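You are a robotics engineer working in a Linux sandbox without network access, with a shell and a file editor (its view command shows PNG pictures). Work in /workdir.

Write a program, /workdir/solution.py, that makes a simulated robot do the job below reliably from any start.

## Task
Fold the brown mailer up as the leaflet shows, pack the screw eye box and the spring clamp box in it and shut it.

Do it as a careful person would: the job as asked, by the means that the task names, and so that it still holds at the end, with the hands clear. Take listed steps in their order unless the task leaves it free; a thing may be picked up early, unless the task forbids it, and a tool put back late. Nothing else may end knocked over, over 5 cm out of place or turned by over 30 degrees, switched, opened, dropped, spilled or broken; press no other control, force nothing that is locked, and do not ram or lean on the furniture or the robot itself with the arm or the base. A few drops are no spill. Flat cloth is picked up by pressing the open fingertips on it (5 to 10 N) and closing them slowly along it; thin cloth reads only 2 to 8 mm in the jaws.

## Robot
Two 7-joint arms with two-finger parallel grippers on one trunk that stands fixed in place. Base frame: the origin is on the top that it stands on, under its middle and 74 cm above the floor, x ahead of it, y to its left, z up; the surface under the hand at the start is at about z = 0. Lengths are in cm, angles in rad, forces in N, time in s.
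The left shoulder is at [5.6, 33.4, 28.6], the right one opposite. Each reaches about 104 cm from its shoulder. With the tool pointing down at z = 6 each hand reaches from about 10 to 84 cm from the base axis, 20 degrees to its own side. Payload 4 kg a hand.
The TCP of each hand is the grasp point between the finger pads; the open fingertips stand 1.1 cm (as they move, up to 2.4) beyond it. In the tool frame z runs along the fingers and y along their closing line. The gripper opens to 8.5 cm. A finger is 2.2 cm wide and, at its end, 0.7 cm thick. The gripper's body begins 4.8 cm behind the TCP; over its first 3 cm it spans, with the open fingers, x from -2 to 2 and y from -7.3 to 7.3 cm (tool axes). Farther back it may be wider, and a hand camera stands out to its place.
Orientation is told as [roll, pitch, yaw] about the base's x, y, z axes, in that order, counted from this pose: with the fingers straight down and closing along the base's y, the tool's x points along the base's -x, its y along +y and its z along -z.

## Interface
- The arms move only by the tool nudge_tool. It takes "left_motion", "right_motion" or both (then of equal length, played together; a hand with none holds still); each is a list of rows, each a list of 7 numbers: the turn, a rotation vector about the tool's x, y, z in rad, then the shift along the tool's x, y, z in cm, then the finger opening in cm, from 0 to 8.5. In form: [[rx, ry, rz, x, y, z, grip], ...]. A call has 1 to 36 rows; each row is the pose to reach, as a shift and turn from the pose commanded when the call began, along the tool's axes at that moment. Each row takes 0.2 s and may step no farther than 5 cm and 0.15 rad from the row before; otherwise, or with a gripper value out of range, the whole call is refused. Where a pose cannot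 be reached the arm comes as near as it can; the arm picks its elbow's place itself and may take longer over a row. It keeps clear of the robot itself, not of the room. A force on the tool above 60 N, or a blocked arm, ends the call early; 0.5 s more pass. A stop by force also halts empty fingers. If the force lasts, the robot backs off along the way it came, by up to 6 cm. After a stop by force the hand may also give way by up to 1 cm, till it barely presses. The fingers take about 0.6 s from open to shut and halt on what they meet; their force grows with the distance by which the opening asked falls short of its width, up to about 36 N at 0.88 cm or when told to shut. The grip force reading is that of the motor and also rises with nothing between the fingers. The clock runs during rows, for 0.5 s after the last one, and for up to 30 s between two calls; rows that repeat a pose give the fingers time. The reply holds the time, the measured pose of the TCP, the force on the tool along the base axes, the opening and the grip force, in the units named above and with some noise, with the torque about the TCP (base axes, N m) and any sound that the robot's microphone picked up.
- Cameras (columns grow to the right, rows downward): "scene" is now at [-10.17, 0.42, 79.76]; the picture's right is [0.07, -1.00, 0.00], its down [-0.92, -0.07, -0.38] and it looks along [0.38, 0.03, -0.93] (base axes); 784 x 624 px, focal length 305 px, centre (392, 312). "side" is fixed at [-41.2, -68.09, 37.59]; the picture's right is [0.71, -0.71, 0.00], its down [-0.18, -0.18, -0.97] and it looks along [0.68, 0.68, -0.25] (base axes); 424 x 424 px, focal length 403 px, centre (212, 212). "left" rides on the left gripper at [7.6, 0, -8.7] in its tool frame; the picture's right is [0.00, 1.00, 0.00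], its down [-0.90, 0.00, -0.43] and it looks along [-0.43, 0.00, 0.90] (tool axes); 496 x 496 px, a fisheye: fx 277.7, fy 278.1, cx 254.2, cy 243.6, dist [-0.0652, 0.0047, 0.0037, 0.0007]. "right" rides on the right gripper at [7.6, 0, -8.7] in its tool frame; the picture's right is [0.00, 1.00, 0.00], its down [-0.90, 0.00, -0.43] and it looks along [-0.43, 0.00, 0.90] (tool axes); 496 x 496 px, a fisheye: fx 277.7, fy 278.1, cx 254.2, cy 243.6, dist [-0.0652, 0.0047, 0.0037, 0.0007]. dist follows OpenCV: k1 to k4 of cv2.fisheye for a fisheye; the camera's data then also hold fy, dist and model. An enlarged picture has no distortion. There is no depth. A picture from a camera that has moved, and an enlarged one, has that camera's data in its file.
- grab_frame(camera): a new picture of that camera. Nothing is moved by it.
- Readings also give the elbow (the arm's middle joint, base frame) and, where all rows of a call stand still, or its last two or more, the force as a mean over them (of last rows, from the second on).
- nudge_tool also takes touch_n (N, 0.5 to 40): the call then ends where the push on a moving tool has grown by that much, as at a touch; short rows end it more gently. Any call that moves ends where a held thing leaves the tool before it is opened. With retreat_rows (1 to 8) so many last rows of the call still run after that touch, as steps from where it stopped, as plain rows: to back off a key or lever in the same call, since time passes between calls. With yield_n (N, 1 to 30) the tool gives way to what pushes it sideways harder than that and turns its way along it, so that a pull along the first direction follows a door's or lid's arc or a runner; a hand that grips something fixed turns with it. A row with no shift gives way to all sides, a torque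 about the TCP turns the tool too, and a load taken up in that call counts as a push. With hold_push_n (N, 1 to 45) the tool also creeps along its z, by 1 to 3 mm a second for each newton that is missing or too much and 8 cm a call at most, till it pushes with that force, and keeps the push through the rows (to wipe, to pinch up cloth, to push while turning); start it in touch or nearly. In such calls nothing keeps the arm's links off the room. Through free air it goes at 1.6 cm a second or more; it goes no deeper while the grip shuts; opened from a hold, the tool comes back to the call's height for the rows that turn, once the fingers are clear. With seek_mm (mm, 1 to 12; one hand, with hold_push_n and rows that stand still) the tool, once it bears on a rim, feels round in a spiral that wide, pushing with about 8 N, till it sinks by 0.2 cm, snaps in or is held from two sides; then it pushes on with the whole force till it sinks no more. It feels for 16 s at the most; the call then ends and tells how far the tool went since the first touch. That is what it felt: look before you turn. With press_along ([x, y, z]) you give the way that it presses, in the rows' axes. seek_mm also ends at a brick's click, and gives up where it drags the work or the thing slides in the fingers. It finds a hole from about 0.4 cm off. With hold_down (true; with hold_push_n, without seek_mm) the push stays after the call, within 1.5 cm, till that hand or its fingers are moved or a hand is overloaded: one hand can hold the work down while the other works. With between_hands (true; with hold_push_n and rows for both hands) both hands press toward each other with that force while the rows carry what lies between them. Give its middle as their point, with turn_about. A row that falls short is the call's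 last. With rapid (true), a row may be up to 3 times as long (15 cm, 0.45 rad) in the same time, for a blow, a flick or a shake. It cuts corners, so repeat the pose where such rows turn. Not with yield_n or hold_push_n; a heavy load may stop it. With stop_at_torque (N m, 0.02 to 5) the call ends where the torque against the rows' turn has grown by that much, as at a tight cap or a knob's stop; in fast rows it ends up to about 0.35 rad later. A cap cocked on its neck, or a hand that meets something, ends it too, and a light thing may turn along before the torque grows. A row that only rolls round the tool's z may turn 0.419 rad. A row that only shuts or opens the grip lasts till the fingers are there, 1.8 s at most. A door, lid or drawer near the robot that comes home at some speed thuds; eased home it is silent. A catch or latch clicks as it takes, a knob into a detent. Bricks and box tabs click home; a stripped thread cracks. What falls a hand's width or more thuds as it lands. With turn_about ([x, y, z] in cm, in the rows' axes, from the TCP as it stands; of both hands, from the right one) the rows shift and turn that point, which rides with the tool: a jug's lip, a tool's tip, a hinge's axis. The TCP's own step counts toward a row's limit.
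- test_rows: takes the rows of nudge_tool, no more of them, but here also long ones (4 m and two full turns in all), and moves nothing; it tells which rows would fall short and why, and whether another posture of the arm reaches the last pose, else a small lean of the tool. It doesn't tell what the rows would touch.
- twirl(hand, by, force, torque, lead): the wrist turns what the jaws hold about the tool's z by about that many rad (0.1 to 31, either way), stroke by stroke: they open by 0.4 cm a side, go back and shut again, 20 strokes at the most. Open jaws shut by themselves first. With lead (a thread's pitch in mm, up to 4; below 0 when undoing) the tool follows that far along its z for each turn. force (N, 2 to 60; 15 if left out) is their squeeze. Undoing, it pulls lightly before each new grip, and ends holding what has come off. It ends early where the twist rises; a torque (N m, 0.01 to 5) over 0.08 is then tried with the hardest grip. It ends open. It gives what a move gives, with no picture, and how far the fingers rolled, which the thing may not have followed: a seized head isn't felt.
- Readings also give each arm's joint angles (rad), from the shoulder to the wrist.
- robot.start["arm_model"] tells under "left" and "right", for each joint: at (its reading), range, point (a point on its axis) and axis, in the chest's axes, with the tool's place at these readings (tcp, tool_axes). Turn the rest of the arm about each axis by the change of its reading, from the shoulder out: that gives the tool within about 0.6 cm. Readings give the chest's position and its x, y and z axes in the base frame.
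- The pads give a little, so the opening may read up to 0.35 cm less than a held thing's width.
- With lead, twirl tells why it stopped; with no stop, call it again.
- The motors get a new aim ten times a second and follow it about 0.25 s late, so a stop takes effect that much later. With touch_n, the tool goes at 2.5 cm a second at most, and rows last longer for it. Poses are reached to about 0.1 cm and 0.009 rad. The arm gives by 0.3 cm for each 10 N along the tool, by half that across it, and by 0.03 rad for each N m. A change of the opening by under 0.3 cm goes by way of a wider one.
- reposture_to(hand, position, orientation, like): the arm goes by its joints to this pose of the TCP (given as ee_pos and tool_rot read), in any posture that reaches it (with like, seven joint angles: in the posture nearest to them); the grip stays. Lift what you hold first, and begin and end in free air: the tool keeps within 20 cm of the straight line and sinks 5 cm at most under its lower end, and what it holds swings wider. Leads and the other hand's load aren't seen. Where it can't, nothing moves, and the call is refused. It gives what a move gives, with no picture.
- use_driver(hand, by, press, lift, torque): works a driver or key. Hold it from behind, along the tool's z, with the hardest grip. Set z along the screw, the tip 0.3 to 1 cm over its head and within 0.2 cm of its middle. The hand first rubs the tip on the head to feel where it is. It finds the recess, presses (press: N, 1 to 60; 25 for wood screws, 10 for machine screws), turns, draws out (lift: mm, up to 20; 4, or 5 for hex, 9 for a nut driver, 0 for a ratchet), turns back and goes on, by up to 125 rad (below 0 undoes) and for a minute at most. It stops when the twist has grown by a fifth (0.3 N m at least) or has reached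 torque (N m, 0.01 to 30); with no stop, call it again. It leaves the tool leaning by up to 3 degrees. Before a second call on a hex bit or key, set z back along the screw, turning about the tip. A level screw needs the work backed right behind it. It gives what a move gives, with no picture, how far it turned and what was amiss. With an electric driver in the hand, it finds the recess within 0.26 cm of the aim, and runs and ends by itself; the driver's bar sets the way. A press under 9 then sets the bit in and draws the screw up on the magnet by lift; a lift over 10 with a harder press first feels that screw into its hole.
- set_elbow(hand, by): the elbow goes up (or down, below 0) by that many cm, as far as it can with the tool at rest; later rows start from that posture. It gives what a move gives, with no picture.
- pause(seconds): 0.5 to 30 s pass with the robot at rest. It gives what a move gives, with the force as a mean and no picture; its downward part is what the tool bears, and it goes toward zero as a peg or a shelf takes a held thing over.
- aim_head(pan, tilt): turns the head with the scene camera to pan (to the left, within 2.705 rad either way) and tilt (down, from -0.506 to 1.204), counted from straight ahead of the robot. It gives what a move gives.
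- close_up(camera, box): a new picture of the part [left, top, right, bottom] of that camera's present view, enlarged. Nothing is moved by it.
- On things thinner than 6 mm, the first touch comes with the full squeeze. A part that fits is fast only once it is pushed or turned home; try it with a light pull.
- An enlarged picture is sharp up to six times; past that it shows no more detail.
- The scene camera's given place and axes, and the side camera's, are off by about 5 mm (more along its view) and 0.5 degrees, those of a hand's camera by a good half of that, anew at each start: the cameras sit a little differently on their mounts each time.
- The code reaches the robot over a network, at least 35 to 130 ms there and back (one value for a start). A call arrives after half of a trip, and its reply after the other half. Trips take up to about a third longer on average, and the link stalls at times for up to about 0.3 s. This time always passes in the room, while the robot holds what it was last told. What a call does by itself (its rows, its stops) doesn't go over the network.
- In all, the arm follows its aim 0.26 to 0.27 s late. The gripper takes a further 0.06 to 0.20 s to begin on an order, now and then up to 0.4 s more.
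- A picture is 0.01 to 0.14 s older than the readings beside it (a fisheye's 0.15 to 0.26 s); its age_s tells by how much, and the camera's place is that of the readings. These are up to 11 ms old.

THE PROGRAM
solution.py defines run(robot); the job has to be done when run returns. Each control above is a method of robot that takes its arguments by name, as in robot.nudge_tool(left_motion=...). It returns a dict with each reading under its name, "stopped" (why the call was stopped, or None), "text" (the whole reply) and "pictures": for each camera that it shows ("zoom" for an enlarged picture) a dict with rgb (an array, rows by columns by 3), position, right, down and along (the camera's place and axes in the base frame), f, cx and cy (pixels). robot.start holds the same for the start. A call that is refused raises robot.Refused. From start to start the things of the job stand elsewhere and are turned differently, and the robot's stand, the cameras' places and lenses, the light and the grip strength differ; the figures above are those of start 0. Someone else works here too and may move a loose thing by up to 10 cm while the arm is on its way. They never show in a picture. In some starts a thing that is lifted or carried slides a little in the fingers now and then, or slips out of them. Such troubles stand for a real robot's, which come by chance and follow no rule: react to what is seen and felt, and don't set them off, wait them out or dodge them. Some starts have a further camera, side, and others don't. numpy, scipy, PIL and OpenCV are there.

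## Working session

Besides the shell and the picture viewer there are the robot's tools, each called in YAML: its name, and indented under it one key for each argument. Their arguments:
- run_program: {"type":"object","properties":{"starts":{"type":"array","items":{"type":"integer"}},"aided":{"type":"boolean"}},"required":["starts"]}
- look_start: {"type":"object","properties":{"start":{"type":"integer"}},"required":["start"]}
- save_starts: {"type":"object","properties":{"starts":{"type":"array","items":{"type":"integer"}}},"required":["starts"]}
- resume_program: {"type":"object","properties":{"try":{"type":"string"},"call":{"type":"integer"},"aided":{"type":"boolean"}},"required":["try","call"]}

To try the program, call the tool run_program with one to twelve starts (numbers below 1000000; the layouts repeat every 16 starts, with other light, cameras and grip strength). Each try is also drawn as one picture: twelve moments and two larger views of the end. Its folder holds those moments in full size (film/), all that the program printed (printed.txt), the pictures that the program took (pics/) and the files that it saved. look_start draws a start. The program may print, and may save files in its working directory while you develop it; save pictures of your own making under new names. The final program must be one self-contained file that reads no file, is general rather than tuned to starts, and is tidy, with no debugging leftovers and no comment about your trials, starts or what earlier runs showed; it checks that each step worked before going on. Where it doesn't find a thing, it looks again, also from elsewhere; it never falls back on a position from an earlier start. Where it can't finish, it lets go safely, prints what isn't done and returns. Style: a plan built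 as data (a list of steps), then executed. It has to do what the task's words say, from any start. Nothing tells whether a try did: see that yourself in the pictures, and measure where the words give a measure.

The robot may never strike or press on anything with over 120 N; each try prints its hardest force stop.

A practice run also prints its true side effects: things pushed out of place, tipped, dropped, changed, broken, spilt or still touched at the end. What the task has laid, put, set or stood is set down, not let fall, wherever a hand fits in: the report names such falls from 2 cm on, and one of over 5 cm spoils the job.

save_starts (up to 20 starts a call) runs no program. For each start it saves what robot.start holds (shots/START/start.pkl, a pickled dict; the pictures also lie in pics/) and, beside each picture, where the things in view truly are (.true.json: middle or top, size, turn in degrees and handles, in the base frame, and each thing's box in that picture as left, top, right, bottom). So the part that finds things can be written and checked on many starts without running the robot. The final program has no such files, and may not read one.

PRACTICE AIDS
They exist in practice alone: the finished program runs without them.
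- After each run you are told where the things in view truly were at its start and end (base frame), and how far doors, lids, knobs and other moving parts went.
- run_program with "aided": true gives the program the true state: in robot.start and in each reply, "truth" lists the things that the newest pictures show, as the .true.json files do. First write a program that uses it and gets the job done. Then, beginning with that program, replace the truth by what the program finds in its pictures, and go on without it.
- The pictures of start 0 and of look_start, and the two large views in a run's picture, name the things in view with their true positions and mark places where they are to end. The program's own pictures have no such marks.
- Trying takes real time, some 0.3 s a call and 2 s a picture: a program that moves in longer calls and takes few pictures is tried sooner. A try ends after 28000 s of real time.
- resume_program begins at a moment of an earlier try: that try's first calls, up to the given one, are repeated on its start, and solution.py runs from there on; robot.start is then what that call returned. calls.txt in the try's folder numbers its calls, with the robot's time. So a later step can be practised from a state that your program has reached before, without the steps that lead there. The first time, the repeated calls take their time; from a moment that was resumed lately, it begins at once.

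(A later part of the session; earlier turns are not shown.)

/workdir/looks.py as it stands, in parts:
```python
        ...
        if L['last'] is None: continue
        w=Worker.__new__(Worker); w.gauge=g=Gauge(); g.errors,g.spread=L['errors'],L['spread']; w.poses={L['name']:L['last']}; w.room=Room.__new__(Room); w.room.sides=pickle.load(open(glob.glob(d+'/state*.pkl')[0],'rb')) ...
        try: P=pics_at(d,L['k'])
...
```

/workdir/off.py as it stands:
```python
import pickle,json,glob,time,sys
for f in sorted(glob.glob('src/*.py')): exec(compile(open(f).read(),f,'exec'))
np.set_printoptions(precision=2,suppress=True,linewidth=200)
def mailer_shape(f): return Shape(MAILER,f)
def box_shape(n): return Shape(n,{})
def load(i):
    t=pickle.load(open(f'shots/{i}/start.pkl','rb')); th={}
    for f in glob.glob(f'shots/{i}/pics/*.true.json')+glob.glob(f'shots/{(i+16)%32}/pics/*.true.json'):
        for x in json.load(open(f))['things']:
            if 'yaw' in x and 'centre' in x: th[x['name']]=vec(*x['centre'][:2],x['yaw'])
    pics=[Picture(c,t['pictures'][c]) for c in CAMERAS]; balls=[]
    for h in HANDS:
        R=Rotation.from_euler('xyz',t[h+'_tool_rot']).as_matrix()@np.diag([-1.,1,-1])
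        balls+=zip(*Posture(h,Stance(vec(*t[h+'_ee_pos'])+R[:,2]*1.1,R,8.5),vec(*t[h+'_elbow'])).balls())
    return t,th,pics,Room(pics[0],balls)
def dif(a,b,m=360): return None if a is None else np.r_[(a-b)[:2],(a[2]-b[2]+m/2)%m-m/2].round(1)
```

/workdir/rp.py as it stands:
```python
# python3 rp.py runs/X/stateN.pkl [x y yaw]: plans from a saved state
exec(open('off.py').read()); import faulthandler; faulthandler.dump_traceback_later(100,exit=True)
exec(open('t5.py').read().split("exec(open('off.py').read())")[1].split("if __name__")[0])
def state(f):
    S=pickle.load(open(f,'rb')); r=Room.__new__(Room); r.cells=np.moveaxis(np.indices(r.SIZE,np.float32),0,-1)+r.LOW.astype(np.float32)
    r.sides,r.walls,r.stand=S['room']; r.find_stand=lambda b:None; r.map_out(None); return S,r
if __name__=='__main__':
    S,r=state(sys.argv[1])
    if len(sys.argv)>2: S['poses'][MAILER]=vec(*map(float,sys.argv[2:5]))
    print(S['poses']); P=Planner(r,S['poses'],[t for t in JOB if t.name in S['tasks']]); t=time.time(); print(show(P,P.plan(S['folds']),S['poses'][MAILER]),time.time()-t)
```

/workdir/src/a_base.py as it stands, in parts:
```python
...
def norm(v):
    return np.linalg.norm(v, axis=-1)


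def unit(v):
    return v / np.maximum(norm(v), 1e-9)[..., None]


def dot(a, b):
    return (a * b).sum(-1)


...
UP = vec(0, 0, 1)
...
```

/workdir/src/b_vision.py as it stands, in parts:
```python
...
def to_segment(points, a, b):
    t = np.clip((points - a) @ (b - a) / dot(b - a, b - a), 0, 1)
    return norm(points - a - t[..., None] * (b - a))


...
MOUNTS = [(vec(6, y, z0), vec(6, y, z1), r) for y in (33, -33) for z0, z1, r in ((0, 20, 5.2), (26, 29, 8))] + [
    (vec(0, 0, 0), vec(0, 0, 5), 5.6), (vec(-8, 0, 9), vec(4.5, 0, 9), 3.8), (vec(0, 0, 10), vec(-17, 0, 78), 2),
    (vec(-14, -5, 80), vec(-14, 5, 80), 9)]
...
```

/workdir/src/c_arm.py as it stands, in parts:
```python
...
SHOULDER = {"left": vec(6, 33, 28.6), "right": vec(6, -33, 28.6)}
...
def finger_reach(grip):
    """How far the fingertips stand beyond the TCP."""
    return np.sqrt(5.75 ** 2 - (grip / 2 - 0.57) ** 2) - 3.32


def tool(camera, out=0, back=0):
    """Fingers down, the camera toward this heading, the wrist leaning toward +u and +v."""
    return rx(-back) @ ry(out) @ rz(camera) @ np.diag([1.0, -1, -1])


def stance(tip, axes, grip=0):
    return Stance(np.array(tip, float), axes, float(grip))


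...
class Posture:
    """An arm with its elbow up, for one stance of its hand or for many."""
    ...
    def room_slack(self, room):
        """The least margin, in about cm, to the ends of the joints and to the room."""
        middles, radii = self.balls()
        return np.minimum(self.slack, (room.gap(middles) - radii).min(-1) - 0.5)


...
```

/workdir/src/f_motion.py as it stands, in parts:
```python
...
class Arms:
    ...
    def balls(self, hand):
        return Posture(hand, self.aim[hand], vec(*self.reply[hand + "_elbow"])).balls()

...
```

```bash
cd /workdir && python3 qq.py 067_start58 345 406; python3 - <<'EOF'
import numpy as np
np.set_printoptions(precision=1,suppress=True,linewidth=200)
q=np.loadtxt('/workdir/runs/067_start58/q.txt')
for r in q:
    if r[0]==0 and r[-1] in (359,360,361,362,363,364,366,396,400,401,403,406): print(int(r[-1]),r[1:4],np.degrees(r[7:14]),r[14:17])
import pickle; S=pickle.load(open('/workdir/runs/067_start58/state356.pkl','rb')); print(S['room'],S['poses'])
S=pickle.load(open('/workdir/runs/067_start58/state392.pkl','rb')); print(S['poses'])
S=pickle.load(open('/workdir/runs/067_start58/state359.pkl','rb')); print(S['poses'])
EOF
sed -n 358,405p runs/067_start58/calls.txt | cut -c1-80
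```

```text
348 nudge gap 12.0/10.8
349 nudge l [40.1 29.8 16.4] j7 -74/-87 drift 2 gap 11.2/9.6
350 repos l [40.4 27.1 16.4] j7 -42/-51 drift 1 gap 11.8/11.0
351 repos l [40.5 24.5 16.5] j7 -7/-6 drift 0 gap 12.3/12.4
352 nudge l [40.4 24.5 10.4] j7 -7/-7 drift 0 gap 13.4/13.6
356 nudge l [41.9 25.6  5.5] j7 -8/-6 drift 0 gap 14.9/15.1
357 nudge r [-2.  12.2 27. ] j7 -1/0 drift 1 gap 14.9/15.2
358 nudge l [45.  28.8  5.6] j7 18/31 drift 3 gap 16.1/15.0
359 nudge l [45.2 30.3  5.5] j7 27/43 drift 4 gap 16.4/15.0
360 nudge r [-2.  12.2 26.9] j7 -1/0 drift 1 gap 16.5/15.1
361 repos r [ 9.7 13.8 27.2] j7 20/31 drift 1 gap 12.2/10.4
362 repos r [20.1 14.4 27.4] j7 34/52 drift 0 gap 11.5/9.5
363 nudge gap 11.5/9.5
364 repos r [23.3 21.6 26.8] j7 67/74 drift 6 gap 7.4/5.5
366 nudge gap 7.4/5.5
368 nudge gap 7.4/5.5
370 nudge gap 7.4/5.5
372 nudge gap 7.4/5.5
374 repos gap 7.4/5.5
375 repos l [45.2 30.4 12.4] j7 30/43 drift 4 gap 8.0/6.1
376 nudge l [44.5 39.8 27.4] j7 36/44 drift 3 gap 10.3/8.9
377 grab_ gap 10.3/8.7
378 grab_ r [18.8 17.9 26.9] j7 80/93 drift 3 gap 10.7/9.1
379 grab_ r [13.7 13.8 27. ] j7 87/96 drift 1 gap 11.7/10.1
380 nudge r [ 8.4  9.5 26.9] j7 90/90 drift 0 gap 12.9/10.6
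381 nudge gap 12.8/10.5
385 nudge r [ 5.9  9.5 27. ] j7 89/90 drift 1 gap 13.4/11.2
386 nudge l [46.2 29.1 10.5] j7 32/45 drift 4 gap 13.3/11.5
390 repos l [45.1 30.4  5.4] j7 27/43 drift 4 gap 14.1/12.5
391 nudge r [ 6.   9.4 26.9] j7 89/90 drift 1 gap 14.1/12.5
392 grab_ l [47.1 30.5  5.4] j7 27/43 drift 4 gap 14.3/12.5
393 grab_ r [23.3 13.  22.4] j7 83/104 drift 1 gap 14.0/12.0
394 grab_ r [26.  20.9 24.3] j7 97/97 drift 8 gap 8.8/6.9
395 nudge r [27.3 28.2 26.1] j7 93/82 drift 14 gap 4.7/3.1
396 nudge r [27.4 28.2 23.5] j7 74/82 drift 13 gap 6.4/5.0
400 nudge r [31.3 31.5 19.8] j7 70/103 drift 13 gap 6.4/4.9
401 nudge r [33.1 29.3 18.6] j7 -7/126 drift 20 gap 16.4/15.6
403 nudge l [47.  30.4  5.5] j7 28/43 drift 4 r [32.8 29.4 18. ] j7 -14/121 drift 25 gap 16.3/16.3
404 nudge l [47.1 30.4  5.4] j7 28/43 drift 4 r [32.9 29.4 18. ] j7 -14/121 drift 25 gap 16.3/16.3
405 nudge l [47.3 30.5 12.4] j7 30/42 drift 4 r [32.6 29.4 18. ] j7 -14/121 drift 25 gap 17.3/17.3
406 nudge r [30.8 28.8 18.2] j7 -15/122 drift 25 gap 18.7/18.7
359 [-1.9 12.2 27. ] [98.  22.7 -2.9 84.8  1.4 72.9 -1.1] [  4.  -16.8  67.4]
360 [-2.  12.2 26.9] [98.  22.7 -2.9 85.   1.4 72.7 -1.1] [  4.  -16.8  67.4]
361 [ 9.7 13.8 27.2] [94.  17.9  2.  93.3 11.9 61.  19.6] [  5.8 -19.9  68.6]
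362 [20.1 14.4 27.4] [ 91.1  14.7   7.1 102.6  24.8  45.9  34.5] [  6.4 -22.4  69.3]
363 [20.1 14.4 27.4] [ 91.1  14.7   7.2 102.6  24.8  45.9  34.4] [  6.4 -22.4  69.3]
364 [23.3 21.6 26.8] [111.   23.6  31.9 103.   32.9  30.2  67.4] [  0.5 -16.5  67. ]
366 [23.3 21.6 26.8] [110.9  23.4  31.9 103.   32.8  30.3  67.3] [  0.5 -16.9  66.9]
396 [27.4 28.2 23.5] [117.4  39.8  45.9 103.   60.   13.8  74.3] [-5.8 -8.4 60.5]
400 [31.3 31.5 19.8] [109.3  46.4  42.6  97.3  65.1  10.   69.8] [-3.3 -4.  57.3]
401 [33.1 29.3 18.6] [ 34.2  55.3 -49.1 116.2 162.2  54.   -7.2] [ 34.7 -14.   52.7]
403 [32.8 29.4 18. ] [ 28.7  64.3 -53.9 117.9 175.   59.6 -14.5] [ 39.6 -15.8  47.4]
406 [30.8 28.8 18.2] [ 28.5  63.5 -54.8 120.  174.9  59.2 -14.7] [ 39.3 -15.5  47.6]
([(array([0.7, 0.7, 0. ]), np.float64(95.48193212173327)), (array([-0.7,  0.7,  0. ]), np.float64(25.79922473927141)), (array([-0.7, -0.7,  0. ]), np.float64(39.567079108735484)), (array([ 0.7, -0.7,  0. ]), np.float64(44.131561393541084))], [(array([ 0.7, -0.7,  0. ]), np.float64(44.131561393541084))], (array([ 47.5,  18.9, 216. ]), np.float64(21.505113055217493))) {None: array([0., 0., 0.]), 'mailer': array([ 38.3,  32.4, -18. ]), 'screw eye box': array([  35.4,   34.3, -110.3]), 'spring clamp box': array([41.2, 32.1, 70.9])}
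{None: array([0., 0., 0.]), 'mailer': array([39.6, 31.1, 38.9]), 'screw eye box': array([  35.4,   34.3, -110.3]), 'spring clamp box': array([41.2, 32.1, 70.9])}
{None: array([0., 0., 0.]), 'mailer': array([37.5, 31. , 39.4]), 'screw eye box': array([  35.4,   34.3, -110.3]), 'spring clamp box': array([41.2, 32.1, 70.9])}
358 617.1 s nudge_tool
359 618.4 s nudge_tool
360 619.8 s nudge_tool
361 621.7 s reposture_to
362 623.3 s reposture_to
363 624.1 s nudge_tool
364 626.6 s reposture_to
365 627.5 s nudge_tool
366 628.4 s nudge_tool
367 629.3 s nudge_tool
368 630.2 s nudge_tool
369 631.1 s nudge_tool
370 633.5 s nudge_tool
371 635.2 s nudge_tool
372 636.0 s nudge_tool
373 637.6 s reposture_to
374 639.1 s reposture_to
375 640.5 s reposture_to
376 641.3 s nudge_tool
377 641.4 s grab_frame
378 641.5 s grab_frame
379 641.6 s grab_frame
380 646.3 s nudge_tool
381 648.3 s nudge_tool
382 648.4 s grab_frame
383 648.5 s grab_frame
384 648.6 s grab_frame
385 652.2 s nudge_tool
386 653.2 s nudge_tool
387 654.2 s nudge_tool
388 655.8 s nudge_tool
389 657.9 s reposture_to
390 659.6 s reposture_to
391 661.3 s nudge_tool
392 661.4 s grab_frame
393 661.5 s grab_frame
394 661.6 s grab_frame
395 664.3 s nudge_tool
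396 668.5 s nudge_tool
397 670.5 s set_elbow
398 672.0 s nudge_tool
399 672.9 s nudge_tool
400 675.5 s nudge_tool
401 677.1 s nudge_tool
402 679.1 s nudge_tool
403 680.8 s nudge_tool
404 682.8 s nudge_tool
405 684.6 s nudge_tool
```

```bash
cd /workdir && ./ln 067 57 0 30 200; python3 qq.py 067_start57 300 347; ls runs/067_start57/state*; python3 - <<'EOF'
import pickle,glob
for n in (308,):
    S=pickle.load(open(f'/workdir/runs/067_start57/state{n}.pkl','rb')); print(S['room'],S['poses'])
for f in sorted(glob.glob('/workdir/runs/067_start57/look3*sc.pkl')): print(f, pickle.load(open(f,'rb'))['true'])
EOF
```

```text
#9 reach R[-1.5 -0.3 7] g7.2 
#12 look err[-0 0 -0.2] 100/106,0.00
#13 R[-1.5 0.3 0.8] g7.2 
#14 R[-1.5 0 0.7] g4.6 
#15 R[-1.4 0 4.1] g4.6 
#15 take R[-1.4 0 4.1] g4.6 gf24 
#21 reach R[48.5 -15.1 4.1] g4.6 gf23 
#28 set_down R[48.8 -15 0.3] g6.6 2/10,0.34
#29 R[48.5 -15.1 5.8] g6.6 
300 nudge l [23.6 63.9 27.1] j7 122/137 drift 7 r [38.  15.3 17.4] j7 -91/-98 drift 2 gap 29.4/25.7
301 repos r [19.9 41.   9.4] j7 -137/-148 drift 2 gap 7.9/5.2
302 nudge r [19.9 41.   8.4] j7 -136/-148 drift 2 gap 8.3/5.5
306 nudge r [19.9 41.1  2.3] j7 -134/-147 drift 2 gap 11.0/8.5
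307 nudge r [20.  40.9  2.9] j7 -134/-147 drift 2 gap 10.8/8.3
308 nudge r [19.9 40.8  6.5] j7 -136/-147 drift 3 gap 9.1/6.6
309 nudge r [20.1 40.8 17.6] j7 -138/-150 drift 2 gap 5.7/2.1
310 nudge r [20.  40.9 17.1] j7 -138/-150 drift 2 gap 5.6/2.0
311 repos r [28.  21.  17.2] j7 -88/-99 drift 3 gap 21.6/18.1
312 repos r [29.8  0.4 17.2] j7 -39/-48 drift 3 gap 35.6/32.4
313 nudge r [29.7  0.3 11.2] j7 -37/-46 drift 3 gap 35.8/33.3
314 nudge r [31.2  0.5 17.7] j7 -38/-47 drift 3 gap 36.4/33.1
316 nudge l [23.5 64.  27.1] j7 128/137 drift 3 gap 36.3/34.8
317 nudge r [41.1  1.6 26.9] j7 -42/-40 drift 2 gap 35.9/33.5
321 nudge gap 35.9/33.3
322 nudge r [41.1  1.4 26.5] j7 -42/-40 drift 1 gap 36.0/33.4
323 repos r [34.  19.6 17.5] j7 -81/-88 drift 2 gap 24.0/22.2
324 nudge gap 24.0/22.2
325 repos r [22.1 37.1  9.4] j7 -121/-133 drift 3 gap 12.0/10.8
326 nudge r [22.1 37.1  8.5] j7 -120/-132 drift 3 gap 12.2/11.2
330 nudge r [23.1 35.8 14.6] j7 -120/-132 drift 3 gap 12.1/10.3
331 nudge l [23.8 64.  27. ] j7 129/137 drift 4 gap 12.1/10.2
332 nudge r [21.3 10.2 26.2] j7 -126/-124 drift 2 gap 17.5/15.5
336 nudge r [21.4 10.3 26.2] j7 -126/-124 drift 1 gap 17.4/15.3
337 nudge l [23.8 64.  26.4] j7 129/137 drift 4 gap 17.4/15.3
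338 repos l [19.1 57.7 20.8] j7 95/105 drift 2 gap 18.1/18.6
339 repos l [15.6 49.7 15.1] j7 51/65 drift 2 gap 20.4/21.0
341 nudge r [21.4 10.5 26.1] j7 -126/-124 drift 1 gap 20.3/20.8
342 grab_ l [13.5 41.8  9.2] j7 14/26 drift 4 gap 25.9/26.8
346 nudge l [13.5 41.6  9. ] j7 14/26 drift 4 gap 26.1/26.8
347 nudge gap 26.2/27.0
runs/067_start57/state110.pkl
runs/067_start57/state127.pkl
runs/067_start57/state129.pkl
runs/067_start57/state15.pkl
runs/067_start57/state156.pkl
runs/067_start57/state167.pkl
runs/067_start57/state171.pkl
runs/067_start57/state193.pkl
runs/067_start57/state202.pkl
runs/067_start57/state213.pkl
runs/067_start57/state237.pkl
runs/067_start57/state257.pkl
runs/067_start57/state266.pkl
runs/067_start57/state269.pkl
runs/067_start57/state290.pkl
runs/067_start57/state292.pkl
runs/067_start57/state308.pkl
runs/067_start57/state64.pkl
runs/067_start57/state90.pkl
runs/067_start57/state96.pkl
([(array([6.123234e-17, 1.000000e+00, 0.000000e+00]), np.float64(83.0)), (array([-1.0000000e+00,  1.2246468e-16,  0.0000000e+00]), np.float64(34.0)), (array([-1.8369702e-16, -1.0000000e+00,  0.0000000e+00]), np.float64(44.0)), (array([ 1.0000000e+00, -2.4492936e-16,  0.0000000e+00]), np.float64(35.99999999999999))], [(array([-1.0000000e+00,  1.2246468e-16,  0.0000000e+00]), np.float64(34.0))], (array([-10.5,   3.5,  90. ]), np.float64(21.5))) {None: array([0., 0., 0.]), 'mailer': array([25.12552334,  2.75962577, 94.290642  ]), 'screw eye box': array([ 19.12140282,  42.87132312, -65.44506194]), 'spring clamp box': array([  13.35857321,   23.55759765, -112.9586645 ])}
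/workdir/runs/067_start57/look305sc.pkl [ 19.   42.9 114. ]
/workdir/runs/067_start57/look320sc.pkl [ 20.8  38.8 125. ]
/workdir/runs/067_start57/look329sc.pkl [ 13.7  40.2 126. ]
/workdir/runs/067_start57/look335sc.pkl [ 13.7  40.2 126. ]
/workdir/runs/067_start57/look345sc.pkl [ 13.7  40.2 126. ]
/workdir/runs/067_start57/look353sc.pkl [ 13.7  40.2 126. ]
/workdir/runs/067_start57/look361sc.pkl [ 13.7  40.2 126. ]
/workdir/runs/067_start57/look366sc.pkl [ 13.7  40.2 126. ]
/workdir/runs/067_start57/look374sc.pkl [ 13.7  40.2 126. ]
/workdir/runs/067_start57/look382sc.pkl [ 13.7  40.2 126. ]
```

```bash
cd /workdir && cat > /tmp/g1.py <<'EOF'
exec(open('rp.py').read().split("if __name__=='__main__'")[0])
np.set_printoptions(precision=1,suppress=True,linewidth=220)
def at(run,call,h,st,grip):
    S,room=state(f'runs/{run}/{st}')
    q=np.loadtxt(f'runs/{run}/q.txt'); r=q[(q[:,-1]==call)&(q[:,0]==(h=='left'))][0]
    axes=Rotation.from_euler("xyz", r[4:7]).as_matrix() @ tool(180)
    s=stance(r[1:4]+axes[:,2]*finger_reach(grip),axes,grip); P=Posture(h,s,r[14:17]); m,rad=P.balls(); M=Posture(h,s)
    g=np.array([to_segment(m,a,b)-R for a,b,R in MOUNTS]); gg=g.min(0)-rad; i=gg.argmin()
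    print(run,call,'tip',s.tip,'z',axes[:,2],'y',axes[:,1],'slack',round(M.room_slack(room),1),'ball',i,m[i],'mount',g[:,i].argmin(),'gap',round(gg[i],1),'bend',round(np.degrees(np.arccos(dot(unit(M.wrist-M.elbow),axes[:,2])))), np.degrees(r[7:14]).round())
for c in (342,346,355,363,367,376,384): at('067_start57',c,'left','state308.pkl',7.2)
for c in (364,396,400,401,403): at('067_start58',c,'right','state392.pkl',3)
EOF
python3 /tmp/g1.py; ls runs/065_start4/*.pkl | head -3
```

```text
067_start57 342 tip [14.1 41.   8. ] z [ 0.4 -0.5 -0.8] y [ 0.8  0.6 -0. ] slack 0.3 ball 5 [10.4 39.2  9. ] mount 0 gap 1.2 bend 44 [-108.   32.  -12.  143.  -18.   42.  -14.]
067_start57 346 tip [14.1 40.8  7.8] z [ 0.4 -0.5 -0.8] y [ 0.8  0.6 -0. ] slack 0.3 ball 5 [10.4 39.   8.8] mount 0 gap 1.1 bend 44 [-108.   33.  -12.  143.  -18.   41.  -14.]
067_start57 355 tip [13.2 41.3  8.4] z [ 0.4 -0.6 -0.7] y [0.8 0.6 0. ] slack 0.7 ball 5 [ 9.4 39.7  9.2] mount 0 gap 1.1 bend 51 [-111.   38.  -10.  138.  -15.   49.  -10.]
067_start57 363 tip [13.6 40.9  8.1] z [ 0.4 -0.6 -0.7] y [ 0.8  0.6 -0. ] slack 0.3 ball 5 [ 9.9 39.3  9. ] mount 0 gap 1.0 bend 51 [-111.   39.  -11.  138.  -16.   49.  -11.]
067_start57 367 tip [13.7 40.4  6.5] z [ 0.4 -0.6 -0.7] y [ 0.8  0.6 -0. ] slack 0.3 ball 5 [10.  38.8  7.3] mount 0 gap 0.7 bend 47 [-112.   43.  -12.  138.  -15.   44.  -10.]
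067_start57 376 tip [13.7 41.2  8.1] z [ 0.4 -0.5 -0.8] y [0.8 0.6 0. ] slack 1.2 ball 5 [10.  39.5  9. ] mount 0 gap 1.3 bend 45 [-110.   32.  -14.  142.  -16.   43.  -14.]
067_start57 384 tip [13.1 41.3  8.8] z [ 0.4 -0.5 -0.8] y [0.8 0.6 0. ] slack 0.7 ball 5 [ 9.4 39.6  9.7] mount 0 gap 1.0 bend 46 [-113.   31.  -16.  142.  -14.   44.  -16.]
067_start58 364 tip [24.5 22.6 25. ] z [ 0.5  0.4 -0.8] y [-0.1  0.9  0.4] slack 3.9 ball 15 [11.4 18.9 30.3] mount 1 gap 4.6 bend 39 [111.  24.  32. 103.  33.  30.  67.]
067_start58 396 tip [28.9 29.4 22.1] z [ 0.6  0.5 -0.6] y [-0.6  0.8  0. ] slack 3.9 ball 19 [-2.4 -3.3 55.7] mount 6 gap 0.4 bend 38 [117.  40.  46. 103.  60.  14.  74.]
067_start58 400 tip [32.8 32.7 18.4] z [ 0.6  0.5 -0.6] y [-0.6  0.8 -0. ] slack 4.3 ball 20 [-3.3 -4.  57.3] mount 6 gap -1.0 bend 35 [109.  46.  43.  97.  65.  10.  70.]
067_start58 401 tip [34.  31.3 17.7] z [ 0.4  0.8 -0.4] y [-0.4  0.5  0.7] slack 4.8 ball 22 [ 20.3 -23.5  40.7] mount 3 gap 5.4 bend 48 [ 34.  55. -49. 116. 162.  54.  -7.]
067_start58 403 tip [33.5 31.5 17.3] z [ 0.3  0.9 -0.3] y [-0.3  0.4  0.9] slack 5.1 ball 22 [ 22.8 -24.4  38. ] mount 3 gap 5.5 bend 60 [ 29.  64. -54. 118. 175.  60. -14.]
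runs/065_start4/look0.pkl
runs/065_start4/look0sc.pkl
runs/065_start4/look103.pkl
```

```bash
cd /workdir && ./ln 067 53 243 305 200; echo; ./ln 067 63 105 150 200
```

```text
#244 look err[-0.2 -0.2 -0.6] 233/269,0.01
#245 L[-23 -0.1 6.3] 
#246 L[-22.3 -0.1 2.3] R[5.4 -5.4 2.1] g0.3 gf17 err[-0.6 -0.2 -0.6] 
#247 L[-21.1 -0.2 2.9] err[-0.5 -0.2 -0.6] 
#248 L[-19.5 0 3.2] R[5.5 -5.4 2] F[2 0 6] g0.3 gf17 
#249 L[-10.8 -0.2 9.1] 
#250 L[-4.9 -0.9 6.6] 
#251 L[-8.3 -0.9 6.5] g5.8 
#252 L[-8.9 -0.8 0.8] F[2 1 0] g0.3 
#253 L[-8.9 -0.8 2.4] F[0 0 2] g0.3 
#254 L[-8.9 -0.9 0.7] g1.0 
#255 L[-8.7 0.6 6.8] 
#260 press L[-9.1 0.4 4.2] F[-1 -2 15] 
#261 L[-8.9 0.5 9] 
TROUBLE 261 roll in the left wall listen there was no click
#261 listen 
#271 reach R[5.4 -6.9 8.9] g7.5 
#274 look err[-0.3 -0.2 0.1] 285/308,0.00
#275 R[5.4 -5.4 1.5] g0.3 
#275 take R[5.4 -5.4 1.5] g0.3 gf17 
#276 reach L[-16.5 9.8 12.2] 
#279 look err[-0.2 -0.2 -0.6] 227/272,0.00
#280 L[-22.7 -0.1 6.4] 
#281 L[-22 -0.1 2.2] R[5.6 -5.4 2.2] F[0 0 2] g0.3 gf17 
#282 L[-20.8 -0.1 2.7] 
#283 L[-19.8 0 3.1] F[-2 -1 1] R[5.4 -5.3 1.5] F[2 1 2] g0.3 gf17 LIW=10 LOW=18 LWT=11 
#284 L[-13.6 -0 10.1] F[-22 3 9] err[-1.4 0.1 1.4] LLW=5 LOW=61 
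#285 L[-5 -0.9 6.8] F[0 1 2] LBE=90 LOW=90 LWT=76 
#286 L[-8.5 -0.8 6.5] g5.8 LOW=83 LWT=87 
#287 L[-9 -0.9 1] F[2 1 7] g1.0 LIW=100 LOW=90 LWT=80 
 ! 288 heard: click, click
#288 L[-9 -0.8 2.3] F[4 1 1] g1.0 
#289 L[-9.1 -0.8 0.7] F[4 0 2] g1.1 
#290 L[-9.3 0.6 6.7] 
#294 press L[-9.3 0.5 6] F[1 0 15] 
#295 L[-9.2 0.5 9] 
#295 listen 
#295 finish roll in the left wall 
#296 R[5.3 -6.9 9.2] g5.1 gf0 
#302 reach L[-1.4 0.1 7] g7.3 BW=84 
#305 look err[0.1 0 -0.4] 110/111,0.00

#105 R[-5.8 -5.5 1.6] F[1 -1 2] g0.3 FW=88 
#105 take R[-5.8 -5.5 1.6] F[1 -1 2] g0.3 gf5 
#107 carry err[-0.1 -0.1 -0.4] 
#112 reach L[10.2 16.4 9] g8.5 
#115 look err[0.1 -0.1 -0.3] 278/341,0.00
#116 L[10.6 16.5 9] g8.5 R[-5.9 -5.4 3.5] g0.3 gf4 FW=84 LOW=3 
#117 L[10.3 15.8 2.5] F[2 6 0] g8.6 err[0.3 0.5 1.7] BW=4 LBE=3 L=3 
#118 L[10.2 14.7 7.9] F[1 3 0] g8.5 R[-5.6 -5.3 1.6] F[-1 -2 2] g0.3 gf4 BW=8 FW=100 L=6 
#119 L[10 1.7 20.3] F[1 2 1] g5.0 err[-0.3 2.6 3.7] BW=24 FW=139 LFE=-8 L=11 RFE=-8 
#121 L[10.2 17.1 14] g8.5 BW=5 FW=89 LFE=-1 L=-1 RFE=-1 
TROUBLE 124 raise the back wall see_folded the back crease did not take
#124 see_folded 285/359,0.00
 unseen 132 screw eye box (np.int64(13), 13, 0)
 unseen 135 screw eye box (np.int64(13), 13, 0)
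 unseen 139 screw eye box (np.int64(11), 11, 0)
```

```bash
cd /workdir && for d in runs/06[67]_start*; do echo -n "${d##*/} "; grep -a -B4 "finish raise the back wall" $d/log.txt | grep -a "move" | grep -ao "err\[[^]]*\]\|BW=[0-9]*\|FW=[0-9]*\| L=[-0-9]*\|gf[0-9]*" | sed -E 's/ +/ /g' | tr '\n' ' '; echo; done; for d in runs/06[67]_start*; do echo "${d##*/} "; grep -a -B9 "heard" $d/log.txt | grep -a "move" | grep -a "\[ *-\?2[23]\.[0-9]* .* 6\.\|\[ *-\?1[0-4]\.[0-9]* .* \(9\|10\)\.[0-9 ]*\] F" | sed -E 's/ +/ /g' | cut -c1-100 | tr '\n' '|'; echo; done
```

```text
066_start32 
066_start34 BW=7 FW=102  L=5 err[-0. 2.1 -0.8] BW=36 FW=139  L=11 BW=11 FW=90  L=-1 
066_start35 BW=8 FW=101  L=6 err[-0. 2.1 0.4] BW=35 FW=140  L=11 BW=10 FW=90  L=-1 
066_start36 BW=7 FW=102  L=5 err[-0. 2.1 0.6] BW=35 FW=140  L=10 BW=10 FW=90  L=-1 
066_start37 err[-0.1 0.6 0.6] BW=8 FW=100  L=6 err[ 0.2 2.4 -1.4] BW=32 FW=140  L=10 BW=8 FW=90  L=-1 
066_start38 err[-0.3 0.6 -0.3] BW=9 FW=97  L=7 err[ 0.1 2.4 -2.3] BW=30 FW=139  L=11 BW=7 FW=90  L=-1 
066_start39 err[-0.1 0.7 -0.7] BW=6 FW=102  L=4 err[ 0. 2.5 -1.7] BW=34 FW=139  L=11 err[-0.1 0.6 -0.7] BW=9 FW=90  L=-1 
066_start40 BW=7 FW=102  L=5 err[ 0.1 2. -1.1] BW=35 FW=140  L=11 BW=10 FW=90  L=-1 
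066_start43 BW=8 FW=100  L=6 err[ 0.1 2.2 -2.3] BW=35 FW=139  L=11 BW=11 FW=90  L=-1 
066_start47 BW=8 FW=102  L=6 err[-0.3 1.8 0.8] BW=38 FW=138  L=11 BW=13 FW=90  L=-0 
067_start48 err[ 0.4 2.2 -4.4] BW=34 FW=137  L=11 BW=9 FW=88  L=-1 
067_start49 err[ 0.1 2.1 -0.6] BW=35 FW=140  L=11 BW=11 FW=90  L=-1 
067_start50 err[0.2 2.2 0. ] BW=35 FW=140  L=11 BW=11 FW=90  L=-1 
067_start53 err[-0.1 2.5 1.6] BW=33 FW=139  L=10 BW=9 FW=89  L=-1 
067_start57 err[ 0. 2.1 -0.5] BW=36 FW=138  L=11 BW=11 FW=89  L=-1 
067_start58 err[-0.1 2.2 1.7] BW=34 FW=139  L=11 BW=9 FW=90  L=-1 
067_start60 err[ 0.1 2.4 -3.8] BW=32 FW=138  L=11 BW=9 FW=89  L=-1 
067_start61 err[ 0.2 2.3 -3.5] BW=28 FW=138  L=11 BW=7 FW=89  L=-1 
067_start62 err[ 0.1 2.6 -3.2] BW=31 FW=139  L=11 err[-0.1 0.6 -1.2] BW=8 FW=90  L=-2 
067_start63 err[0.1 0.6 0.6] BW=72 FW=114  L=9 BW=24 FW=85  L=-2 
066_start32 

066_start34 
#228 t385 move L[22.5 -0.2 6. ] F[-1 0 0] g0.0 BW=91 |#232 t390 move L[10.8 -0.2 9. ] F[ 1 -1 0] g0.0 RIW=6 ROW=84 RWT=7 |#265 t443 move R[-22.7 -0.1 6.3] F[-1 0 0] g0.0 |#269 t448 move R[-10.9 -0.3 9.4] F[-2 0 0] g0.0 LBE=89 LIW=6 LOW=84 LWT=7 |
066_start35 
#261 t448 move L[22.4 0.1 6.4] F[-1 0 1] g0.0 |#265 t453 move L[10.7 -0.2 9.5] F[0 0 1] g0.0 ROW=70 RWT=38 |#302 t519 move L[-22.8 -0. 6.4] F[0 0 0] g0.0 |#306 t525 move L[-11.2 -0. 9.2] F[0 2 0] g0.0 LBE=89 LIW=6 LOW=82 LWT=7 |
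066_start36 
#330 t546 move L[22.8 -0.3 6.1] F[0 0 0] g0.0 BW=92 |#334 t551 move L[10.9 -0.2 9.2] F[1 0 0] g0.0 RIW=6 ROW=83 RWT=7 |#367 t609 move R[-22.6 0. 6.3] F[-1 0 -2] g0.0 |#371 t614 move R[-10.8 -0. 9.3] F[0 0 1] g0.0 LIW=6 LOW=84 LWT=7 |
066_start37 
#209 t361 move L[22.7 0.1 6.4] F[ 0 0 -1] g0.0 BW=92 |#213 t367 move L[11.1 -0.3 9.3] F[0 0 0] g0.0 RIW=6 ROW=82 RWT=7 |#248 t435 move L[-22.4 0.2 6.3] F[-1 0 0] g0.0 |#252 t440 move L[-10.6 -0. 9.4] F[-1 0 0] g0.0 LIW=6 LOW=85 LWT=7 |
066_start38 
#232 t407 move L[22.6 -0. 6.3] F[ 0 -1 0] g0.0 BW=92 |#236 t413 move L[10.8 -0.1 9.1] F[ 1 -1 1] g0.0 LOW=1 RIW=6 ROW=85 RWT=7 |#265 t468 move R[-22.7 -0.3 6.1] F[-1 0 1] g0.0 |#269 t474 move R[-11. -0.2 9.2] F[0 0 0] g0.0 LBE=89 LIW=6 LOW=83 LWT=7 |
066_start39 
#189 t358 move L[22.7 0.1 6.3] F[0 0 0] g0.0 BW=92 |#193 t364 move L[10.9 -0.3 9.3] F[1 0 1] g0.0 RIW=6 ROW=83 RWT=7 |#228 t426 move R[-22.9 -0.3 6.4] F[-1 0 0] g0.0 err[-0.5 0.1 -0.3] |#232 t432 move R[-11.4 -0.5 9.4] F[-1 0 1] g0.0 err[-0.6 -0.1 0.7] LIW=6 LOW=80 LWT=7 |
066_start40 
#201 t376 move R[-22.7 -0.2 6.3] F[ 0 -1 0] g0.0 BW=92 |#205 t382 move R[-10.8 -0.3 9.3] F[-1 0 0] g0.0 BW=90 LBE=89 LIW=6 LOW=84 LWT=7 |#236 t438 move L[22.7 -0.3 6.4] F[0 0 1] g0.0 |#240 t444 move L[10.7 -0.2 9.2] F[1 1 1] g0.0 RIW=6 ROW=85 RWT=6 |
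066_start43 
#231 t416 move R[-22.4 -0.1 6.3] F[ 0 -1 0] g0.0 BW=92 |#235 t422 move R[-10.6 -0.1 9.2] F[-1 0 0] g0.0 BW=89 LBE=89 LIW=6 LOW=84 LWT=7 |#266 t480 move L[22.7 -0. 6.3] F[ 0 0 -1] g0.0 |#270 t486 move L[10.9 -0.3 9.1] F[ 1 -1 1] g0.0 RIW=6 ROW=84 RWT=7 |
066_start47 
#243 t432 move R[-22. -0.2 6.1] F[0 0 0] g0.0 err[ 0.5 -0. -0.2] BW=92 |#247 t437 move R[-10.2 -0.5 9.1] F[-1 0 0] g0.0 err[ 0.6 -0.1 -0.2] LIW=5 LOW=89 LWT=6 |#284 t499 move L[22.7 -0.4 6.2] F[0 0 0] g0.0 |#288 t505 move L[10.9 -0.5 9.4] F[ 1 0 -1] g0.0 RBE=89 RIW=6 ROW=83 RWT=7 |
067_start48 
#311 t536 move L[22.4 -0.1 6.4] F[0 0 0] g0.0 BW=91 |#315 t542 move L[10.8 -0.1 9.4] F[1 0 0] g0.0 RIW=6 ROW=84 RWT=7 |#356 t610 move R[-11.3 -0. 9.1] F[-1 0 0] g0.0 LBE=89 LIW=6 LOW=82 LWT=6 |
067_start49 
#171 t332 move L[22.5 -0.1 6.4] F[1 1 0] g0.0 BW=91 |#175 t338 move L[10.7 -0.4 9.1] F[0 0 0] g0.0 RIW=6 ROW=84 RWT=7 |#209 t398 move R[-22.7 0.2 6.4] F[-1 0 0] g0.0 |#213 t403 move R[-10.8 -0.3 9.3] F[0 0 1] g0.0 LIW=6 LOW=84 LWT=7 |
067_start50 
#192 t372 move R[-22.7 0.1 6.3] F[ 0 -1 0] g0.0 BW=92 |#196 t377 move R[-10.6 -0.1 9.2] F[-1 0 0] g0.0 BW=90 LBE=89 LIW=6 LOW=85 LWT=7 |#226 t436 move L[22.8 -0.2 6.3] F[ 1 0 -1] g0.0 |#230 t442 move L[11. -0.2 9.3] F[1 0 1] g0.0 RIW=6 ROW=83 RWT=7 |
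067_start53 
#192 t359 move L[22.8 -0.1 6.3] F[0 1 0] g0.0 BW=92 |#196 t365 move L[10.8 -0.2 9.3] F[1 1 0] g0.0 BW=89 RIW=6 ROW=84 RWT=7 |#280 t519 move L[-22.7 -0.1 6.4] F[-1 0 0] g0.0 |#284 t525 move L[-13.6 -0. 10.1] F[-22 3 9] g0.0 err[-1.4 0.1 1.4] LLW=5 LOW=61 |
067_start57 
#242 t448 move L[22.7 -0.5 6. ] F[-1 0 0] g0.0 BW=92 |#246 t453 move L[11.1 -0.3 9.1] F[0 0 0] g0.0 RIW=6 ROW=82 RWT=7 |#280 t515 move R[-11.1 -0.1 9.2] F[0 0 1] g0.0 err[-0.5 0. 0. ] LBE=89 LIW=6 LOW=81 LWT=7 |
067_start58 
#221 t406 move L[22.8 -0.4 6.2] F[ 0 -2 -1] g0.0 BW=91 |#225 t411 move L[10.8 -0.3 9.1] F[ 0 1 -1] g0.0 LOW=1 RFE=89 RIW=6 ROW=84 RWT=7 |#261 t481 move L[-22.8 -0.3 6.4] F[ 0 -1 0] g0.0 |#265 t486 move L[-10.9 -0.1 9.3] F[-1 0 0] g0.0 LBE=89 LIW=6 LOW=83 LWT=7 |
067_start60 
#222 t415 move L[22.5 -0.2 6.2] F[ 1 -1 -1] g0.0 BW=92 |#226 t420 move L[10.7 -0.6 9.1] F[1 0 1] g0.0 RBE=89 RIW=6 ROW=84 RWT=7 |#258 t480 move R[-22.7 -0.3 6.4] F[0 1 0] g0.0 |#262 t486 move R[-11. 0. 9.3] F[0 1 0] g0.0 LIW=6 LOW=83 LWT=7 |
067_start61 
#156 t305 move L[22.6 -0.3 6.3] F[ 0 -1 1] g0.0 BW=91 |#160 t310 move L[10.9 -0.2 9.2] F[ 1 -1 0] g0.0 RIW=6 ROW=83 RWT=7 |#194 t368 move R[-22.6 -0.2 6.3] F[-1 0 1] g0.0 |#198 t374 move R[-10.8 -0.5 9.2] F[-1 1 0] g0.0 LBE=89 LIW=6 LOW=84 LWT=7 |
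067_start62 
#222 t410 move L[22.6 0. 6.2] F[-1 0 0] g0.0 BW=92 |#226 t415 move L[10.9 -0.5 9.1] F[ 1 -1 1] g0.0 RBE=89 RIW=7 ROW=83 RWT=7 |#266 t487 move R[-11. -0.2 9.3] F[-1 0 0] g0.0 LFE=89 LIW=6 LOW=83 LWT=7 |
067_start63 
#287 t536 move R[-22. -0.3 6.5] F[-1 0 -1] g0.0 BW=92 |#291 t542 move R[-10.2 -0.1 9.4] F[-1 0 0] g0.0 err[0.5 0.1 0.1] LIW=6 LOW=87 LWT=7 |#328 t612 move L[22.5 -0.1 6.2] F[ 0 -1 0] g0.0 |#332 t618 move L[10.7 -0.3 9.2] F[1 1 0] g0.0 RIW=6 ROW=84 RWT=7 |
```

```bash
cd /workdir && cat > js.py <<'EOF'
# python3 js.py RUN.. : per stage the largest elbow drift, |j5|, |j7| and the least gap of the true elbow to a wall
exec(open('rp.py').read().split("if __name__=='__main__'")[0].replace('faulthandler.dump_traceback_later(100,exit=True)','pass'))
for d in sorted(sum([glob.glob(f'runs/{r}_start*') if '_' not in r else ['runs/'+r] for r in sys.argv[1:]],[])):
    S=pickle.load(open(glob.glob(d+'/state*.pkl')[0],'rb')); walls=S['room'][1]; q=np.loadtxt(d+'/q.txt')
    fin=[(int(m[1]),m[2]) for m in re.finditer(r'#(\d+) t\d+ finish ([a-z ]+)',open(d+'/log.txt').read())]+[(9999,'end')]
    out={}
    for r in q:
        h='left' if r[0] else 'right'; axes=Rotation.from_euler("xyz", r[4:7]).as_matrix() @ tool(180); s=stance(r[1:4]+axes[:,2]*2.2,axes,4); P=Posture(h,s)
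        k=next(i for i,(n,_) in enumerate(fin) if r[-1]<=n); g=min([o-n@r[14:17] for n,o in walls]+[99])
        out.setdefault(k,[]).append((norm(P.elbow-r[14:17]),abs(np.degrees(r[11])),abs(np.degrees(r[13])),-g))
    print(d[5:],' | '.join(f"{fin[k][1].split()[-2:][0]} "+' '.join(f'{n}{abs(v):.0f}' for n,v,t in zip(('d','j5:','j7:','w'),np.max(o,0),(11,95,160,-17)) if v>t) for k,o in out.items() if (np.max(o,0)>(11,95,160,-17)).any()))
EOF
python3 js.py 066 067
```

```text
066_start32 end d14 j7:162
066_start34 front d12 | right d11 | left d11 | the d13 | the d12 | the d12 | the d14
066_start35 left w13 | the j7:164 w12 | the w14
066_start36 left d15 | the j7:163 | the d13 | end d12
066_start37 left w17 | the d14 | end d35 j7:175 w15
066_start38 front d12 | left d13 | the d23 | the d13
066_start39 left d13 | the d22 j5:97 | the d12
066_start40 the d17
066_start43 right d14 | the d19
066_start47 front d13 | right d14 | the j7:164 | the d12 | end d12
067_start48 front d12 | back d13 | clamp d13
067_start49 the d18 | the d11
067_start50 front d12 j7:163 | the d18 | the d11
067_start53 front w16 | left w12 | the d16 | the j7:169 w10 | the w14
067_start57 front d16 | right d11 | wall d12
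067_start58 front w17 | left w16 | end d26 j5:175 w5
067_start60 front j7:170 | both j7:160 | left d13 | the d18 j7:171 | the d12
067_start61 right d11 | the d19
067_start62 front d26 j7:166 | right d14 | left d11 | the d15
067_start63 front d12 | the j7:166
```

```bash
cd /workdir && cat > /tmp/g2.py <<'EOF'
exec(open('off.py').read())
np.set_printoptions(precision=0,suppress=True,linewidth=220)
rows=[]
for d in glob.glob('runs/06[67]_start*'):
    for r in np.loadtxt(d+'/q.txt'):
        h='left' if r[0] else 'right'; axes=Rotation.from_euler("xyz", r[4:7]).as_matrix() @ tool(180); s=stance(r[1:4]+axes[:,2]*2.2,axes,4); P=Posture(h,s)
        along=axes[:,2]; line=unit(P.wrist-SHOULDER[h]); across=unit(np.cross(UP,line)); fore=unit(P.wrist-P.elbow)
        st,aside,inward=dot(fore,along),dot(across,along),dot(np.cross(across,fore),along)
        roll=np.degrees(np.arctan2(np.clip(aside,-.25,.25)-aside,abs(inward)+.05)*np.tanh(8*inward+1))
        sg=1 if h=='right' else -1; j=np.degrees(r[7:14])
        rows.append((r[0],norm(P.elbow-r[14:17]),np.degrees(np.arctan2(-aside,inward)),roll,np.degrees(np.arccos(st)),sg*j[4],j[5],sg*j[6],P.last_joint,sg*j[2]))
R=np.unique(np.array(rows).round(),axis=0); R=R[R[:,1]<5]
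for lo in range(-180,180,20):
    m=(R[:,2]>=lo)&(R[:,2]<lo+20)
    if m.sum(): print(lo,m.sum(),'exact,roll,bend,j5,j6',R[m][:,2:7].mean(0),'j7 err',(R[m,7]-R[m,8]).mean().round(),(R[m,7]-R[m,8]).std().round())
print('least bend',np.sort(R[:,4])[:20], 'neg j6',(R[:,6]<0).sum())
EOF
python3 /tmp/g2.py
```

```text
-180 5 exact,roll,bend,j5,j6 [-174.    1.   23.   -7.  -23.] j7 err 9.0 32.0
-160 1 exact,roll,bend,j5,j6 [-157.    8.   88.   22.  -89.] j7 err -16.0 0.0
-120 6 exact,roll,bend,j5,j6 [-106.    0.    3.    2.   -1.] j7 err -3.0 0.0
-100 3 exact,roll,bend,j5,j6 [-94. -23.  20. -28.  15.] j7 err 5.0 11.0
-80 9 exact,roll,bend,j5,j6 [-67. -38.  53. -45.  50.] j7 err 6.0 13.0
-60 15 exact,roll,bend,j5,j6 [-49. -12.  32. -21.  30.] j7 err 12.0 12.0
-40 191 exact,roll,bend,j5,j6 [-26.  -4.  39. -17.  38.] j7 err 14.0 14.0
-20 1580 exact,roll,bend,j5,j6 [-8. -0. 42. -5. 42.] j7 err 6.0 8.0
0 3201 exact,roll,bend,j5,j6 [ 3.  0. 46.  2. 46.] j7 err -2.0 8.0
20 266 exact,roll,bend,j5,j6 [26.  2. 35. 18. 34.] j7 err -16.0 9.0
40 39 exact,roll,bend,j5,j6 [49. 13. 34. 36. 32.] j7 err -23.0 18.0
60 26 exact,roll,bend,j5,j6 [65. 42. 61. 60. 57.] j7 err -19.0 16.0
80 5 exact,roll,bend,j5,j6 [91. 28. 25. 26. 19.] j7 err 1.0 13.0
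140 2 exact,roll,bend,j5,j6 [158.   0.   4. -49.  -5.] j7 err 50.0 0.0
least bend [2. 2. 3. 3. 3. 3. 3. 3. 3. 3. 3. 3. 3. 3. 3. 3. 4. 4. 4. 4.] neg j6 18
```

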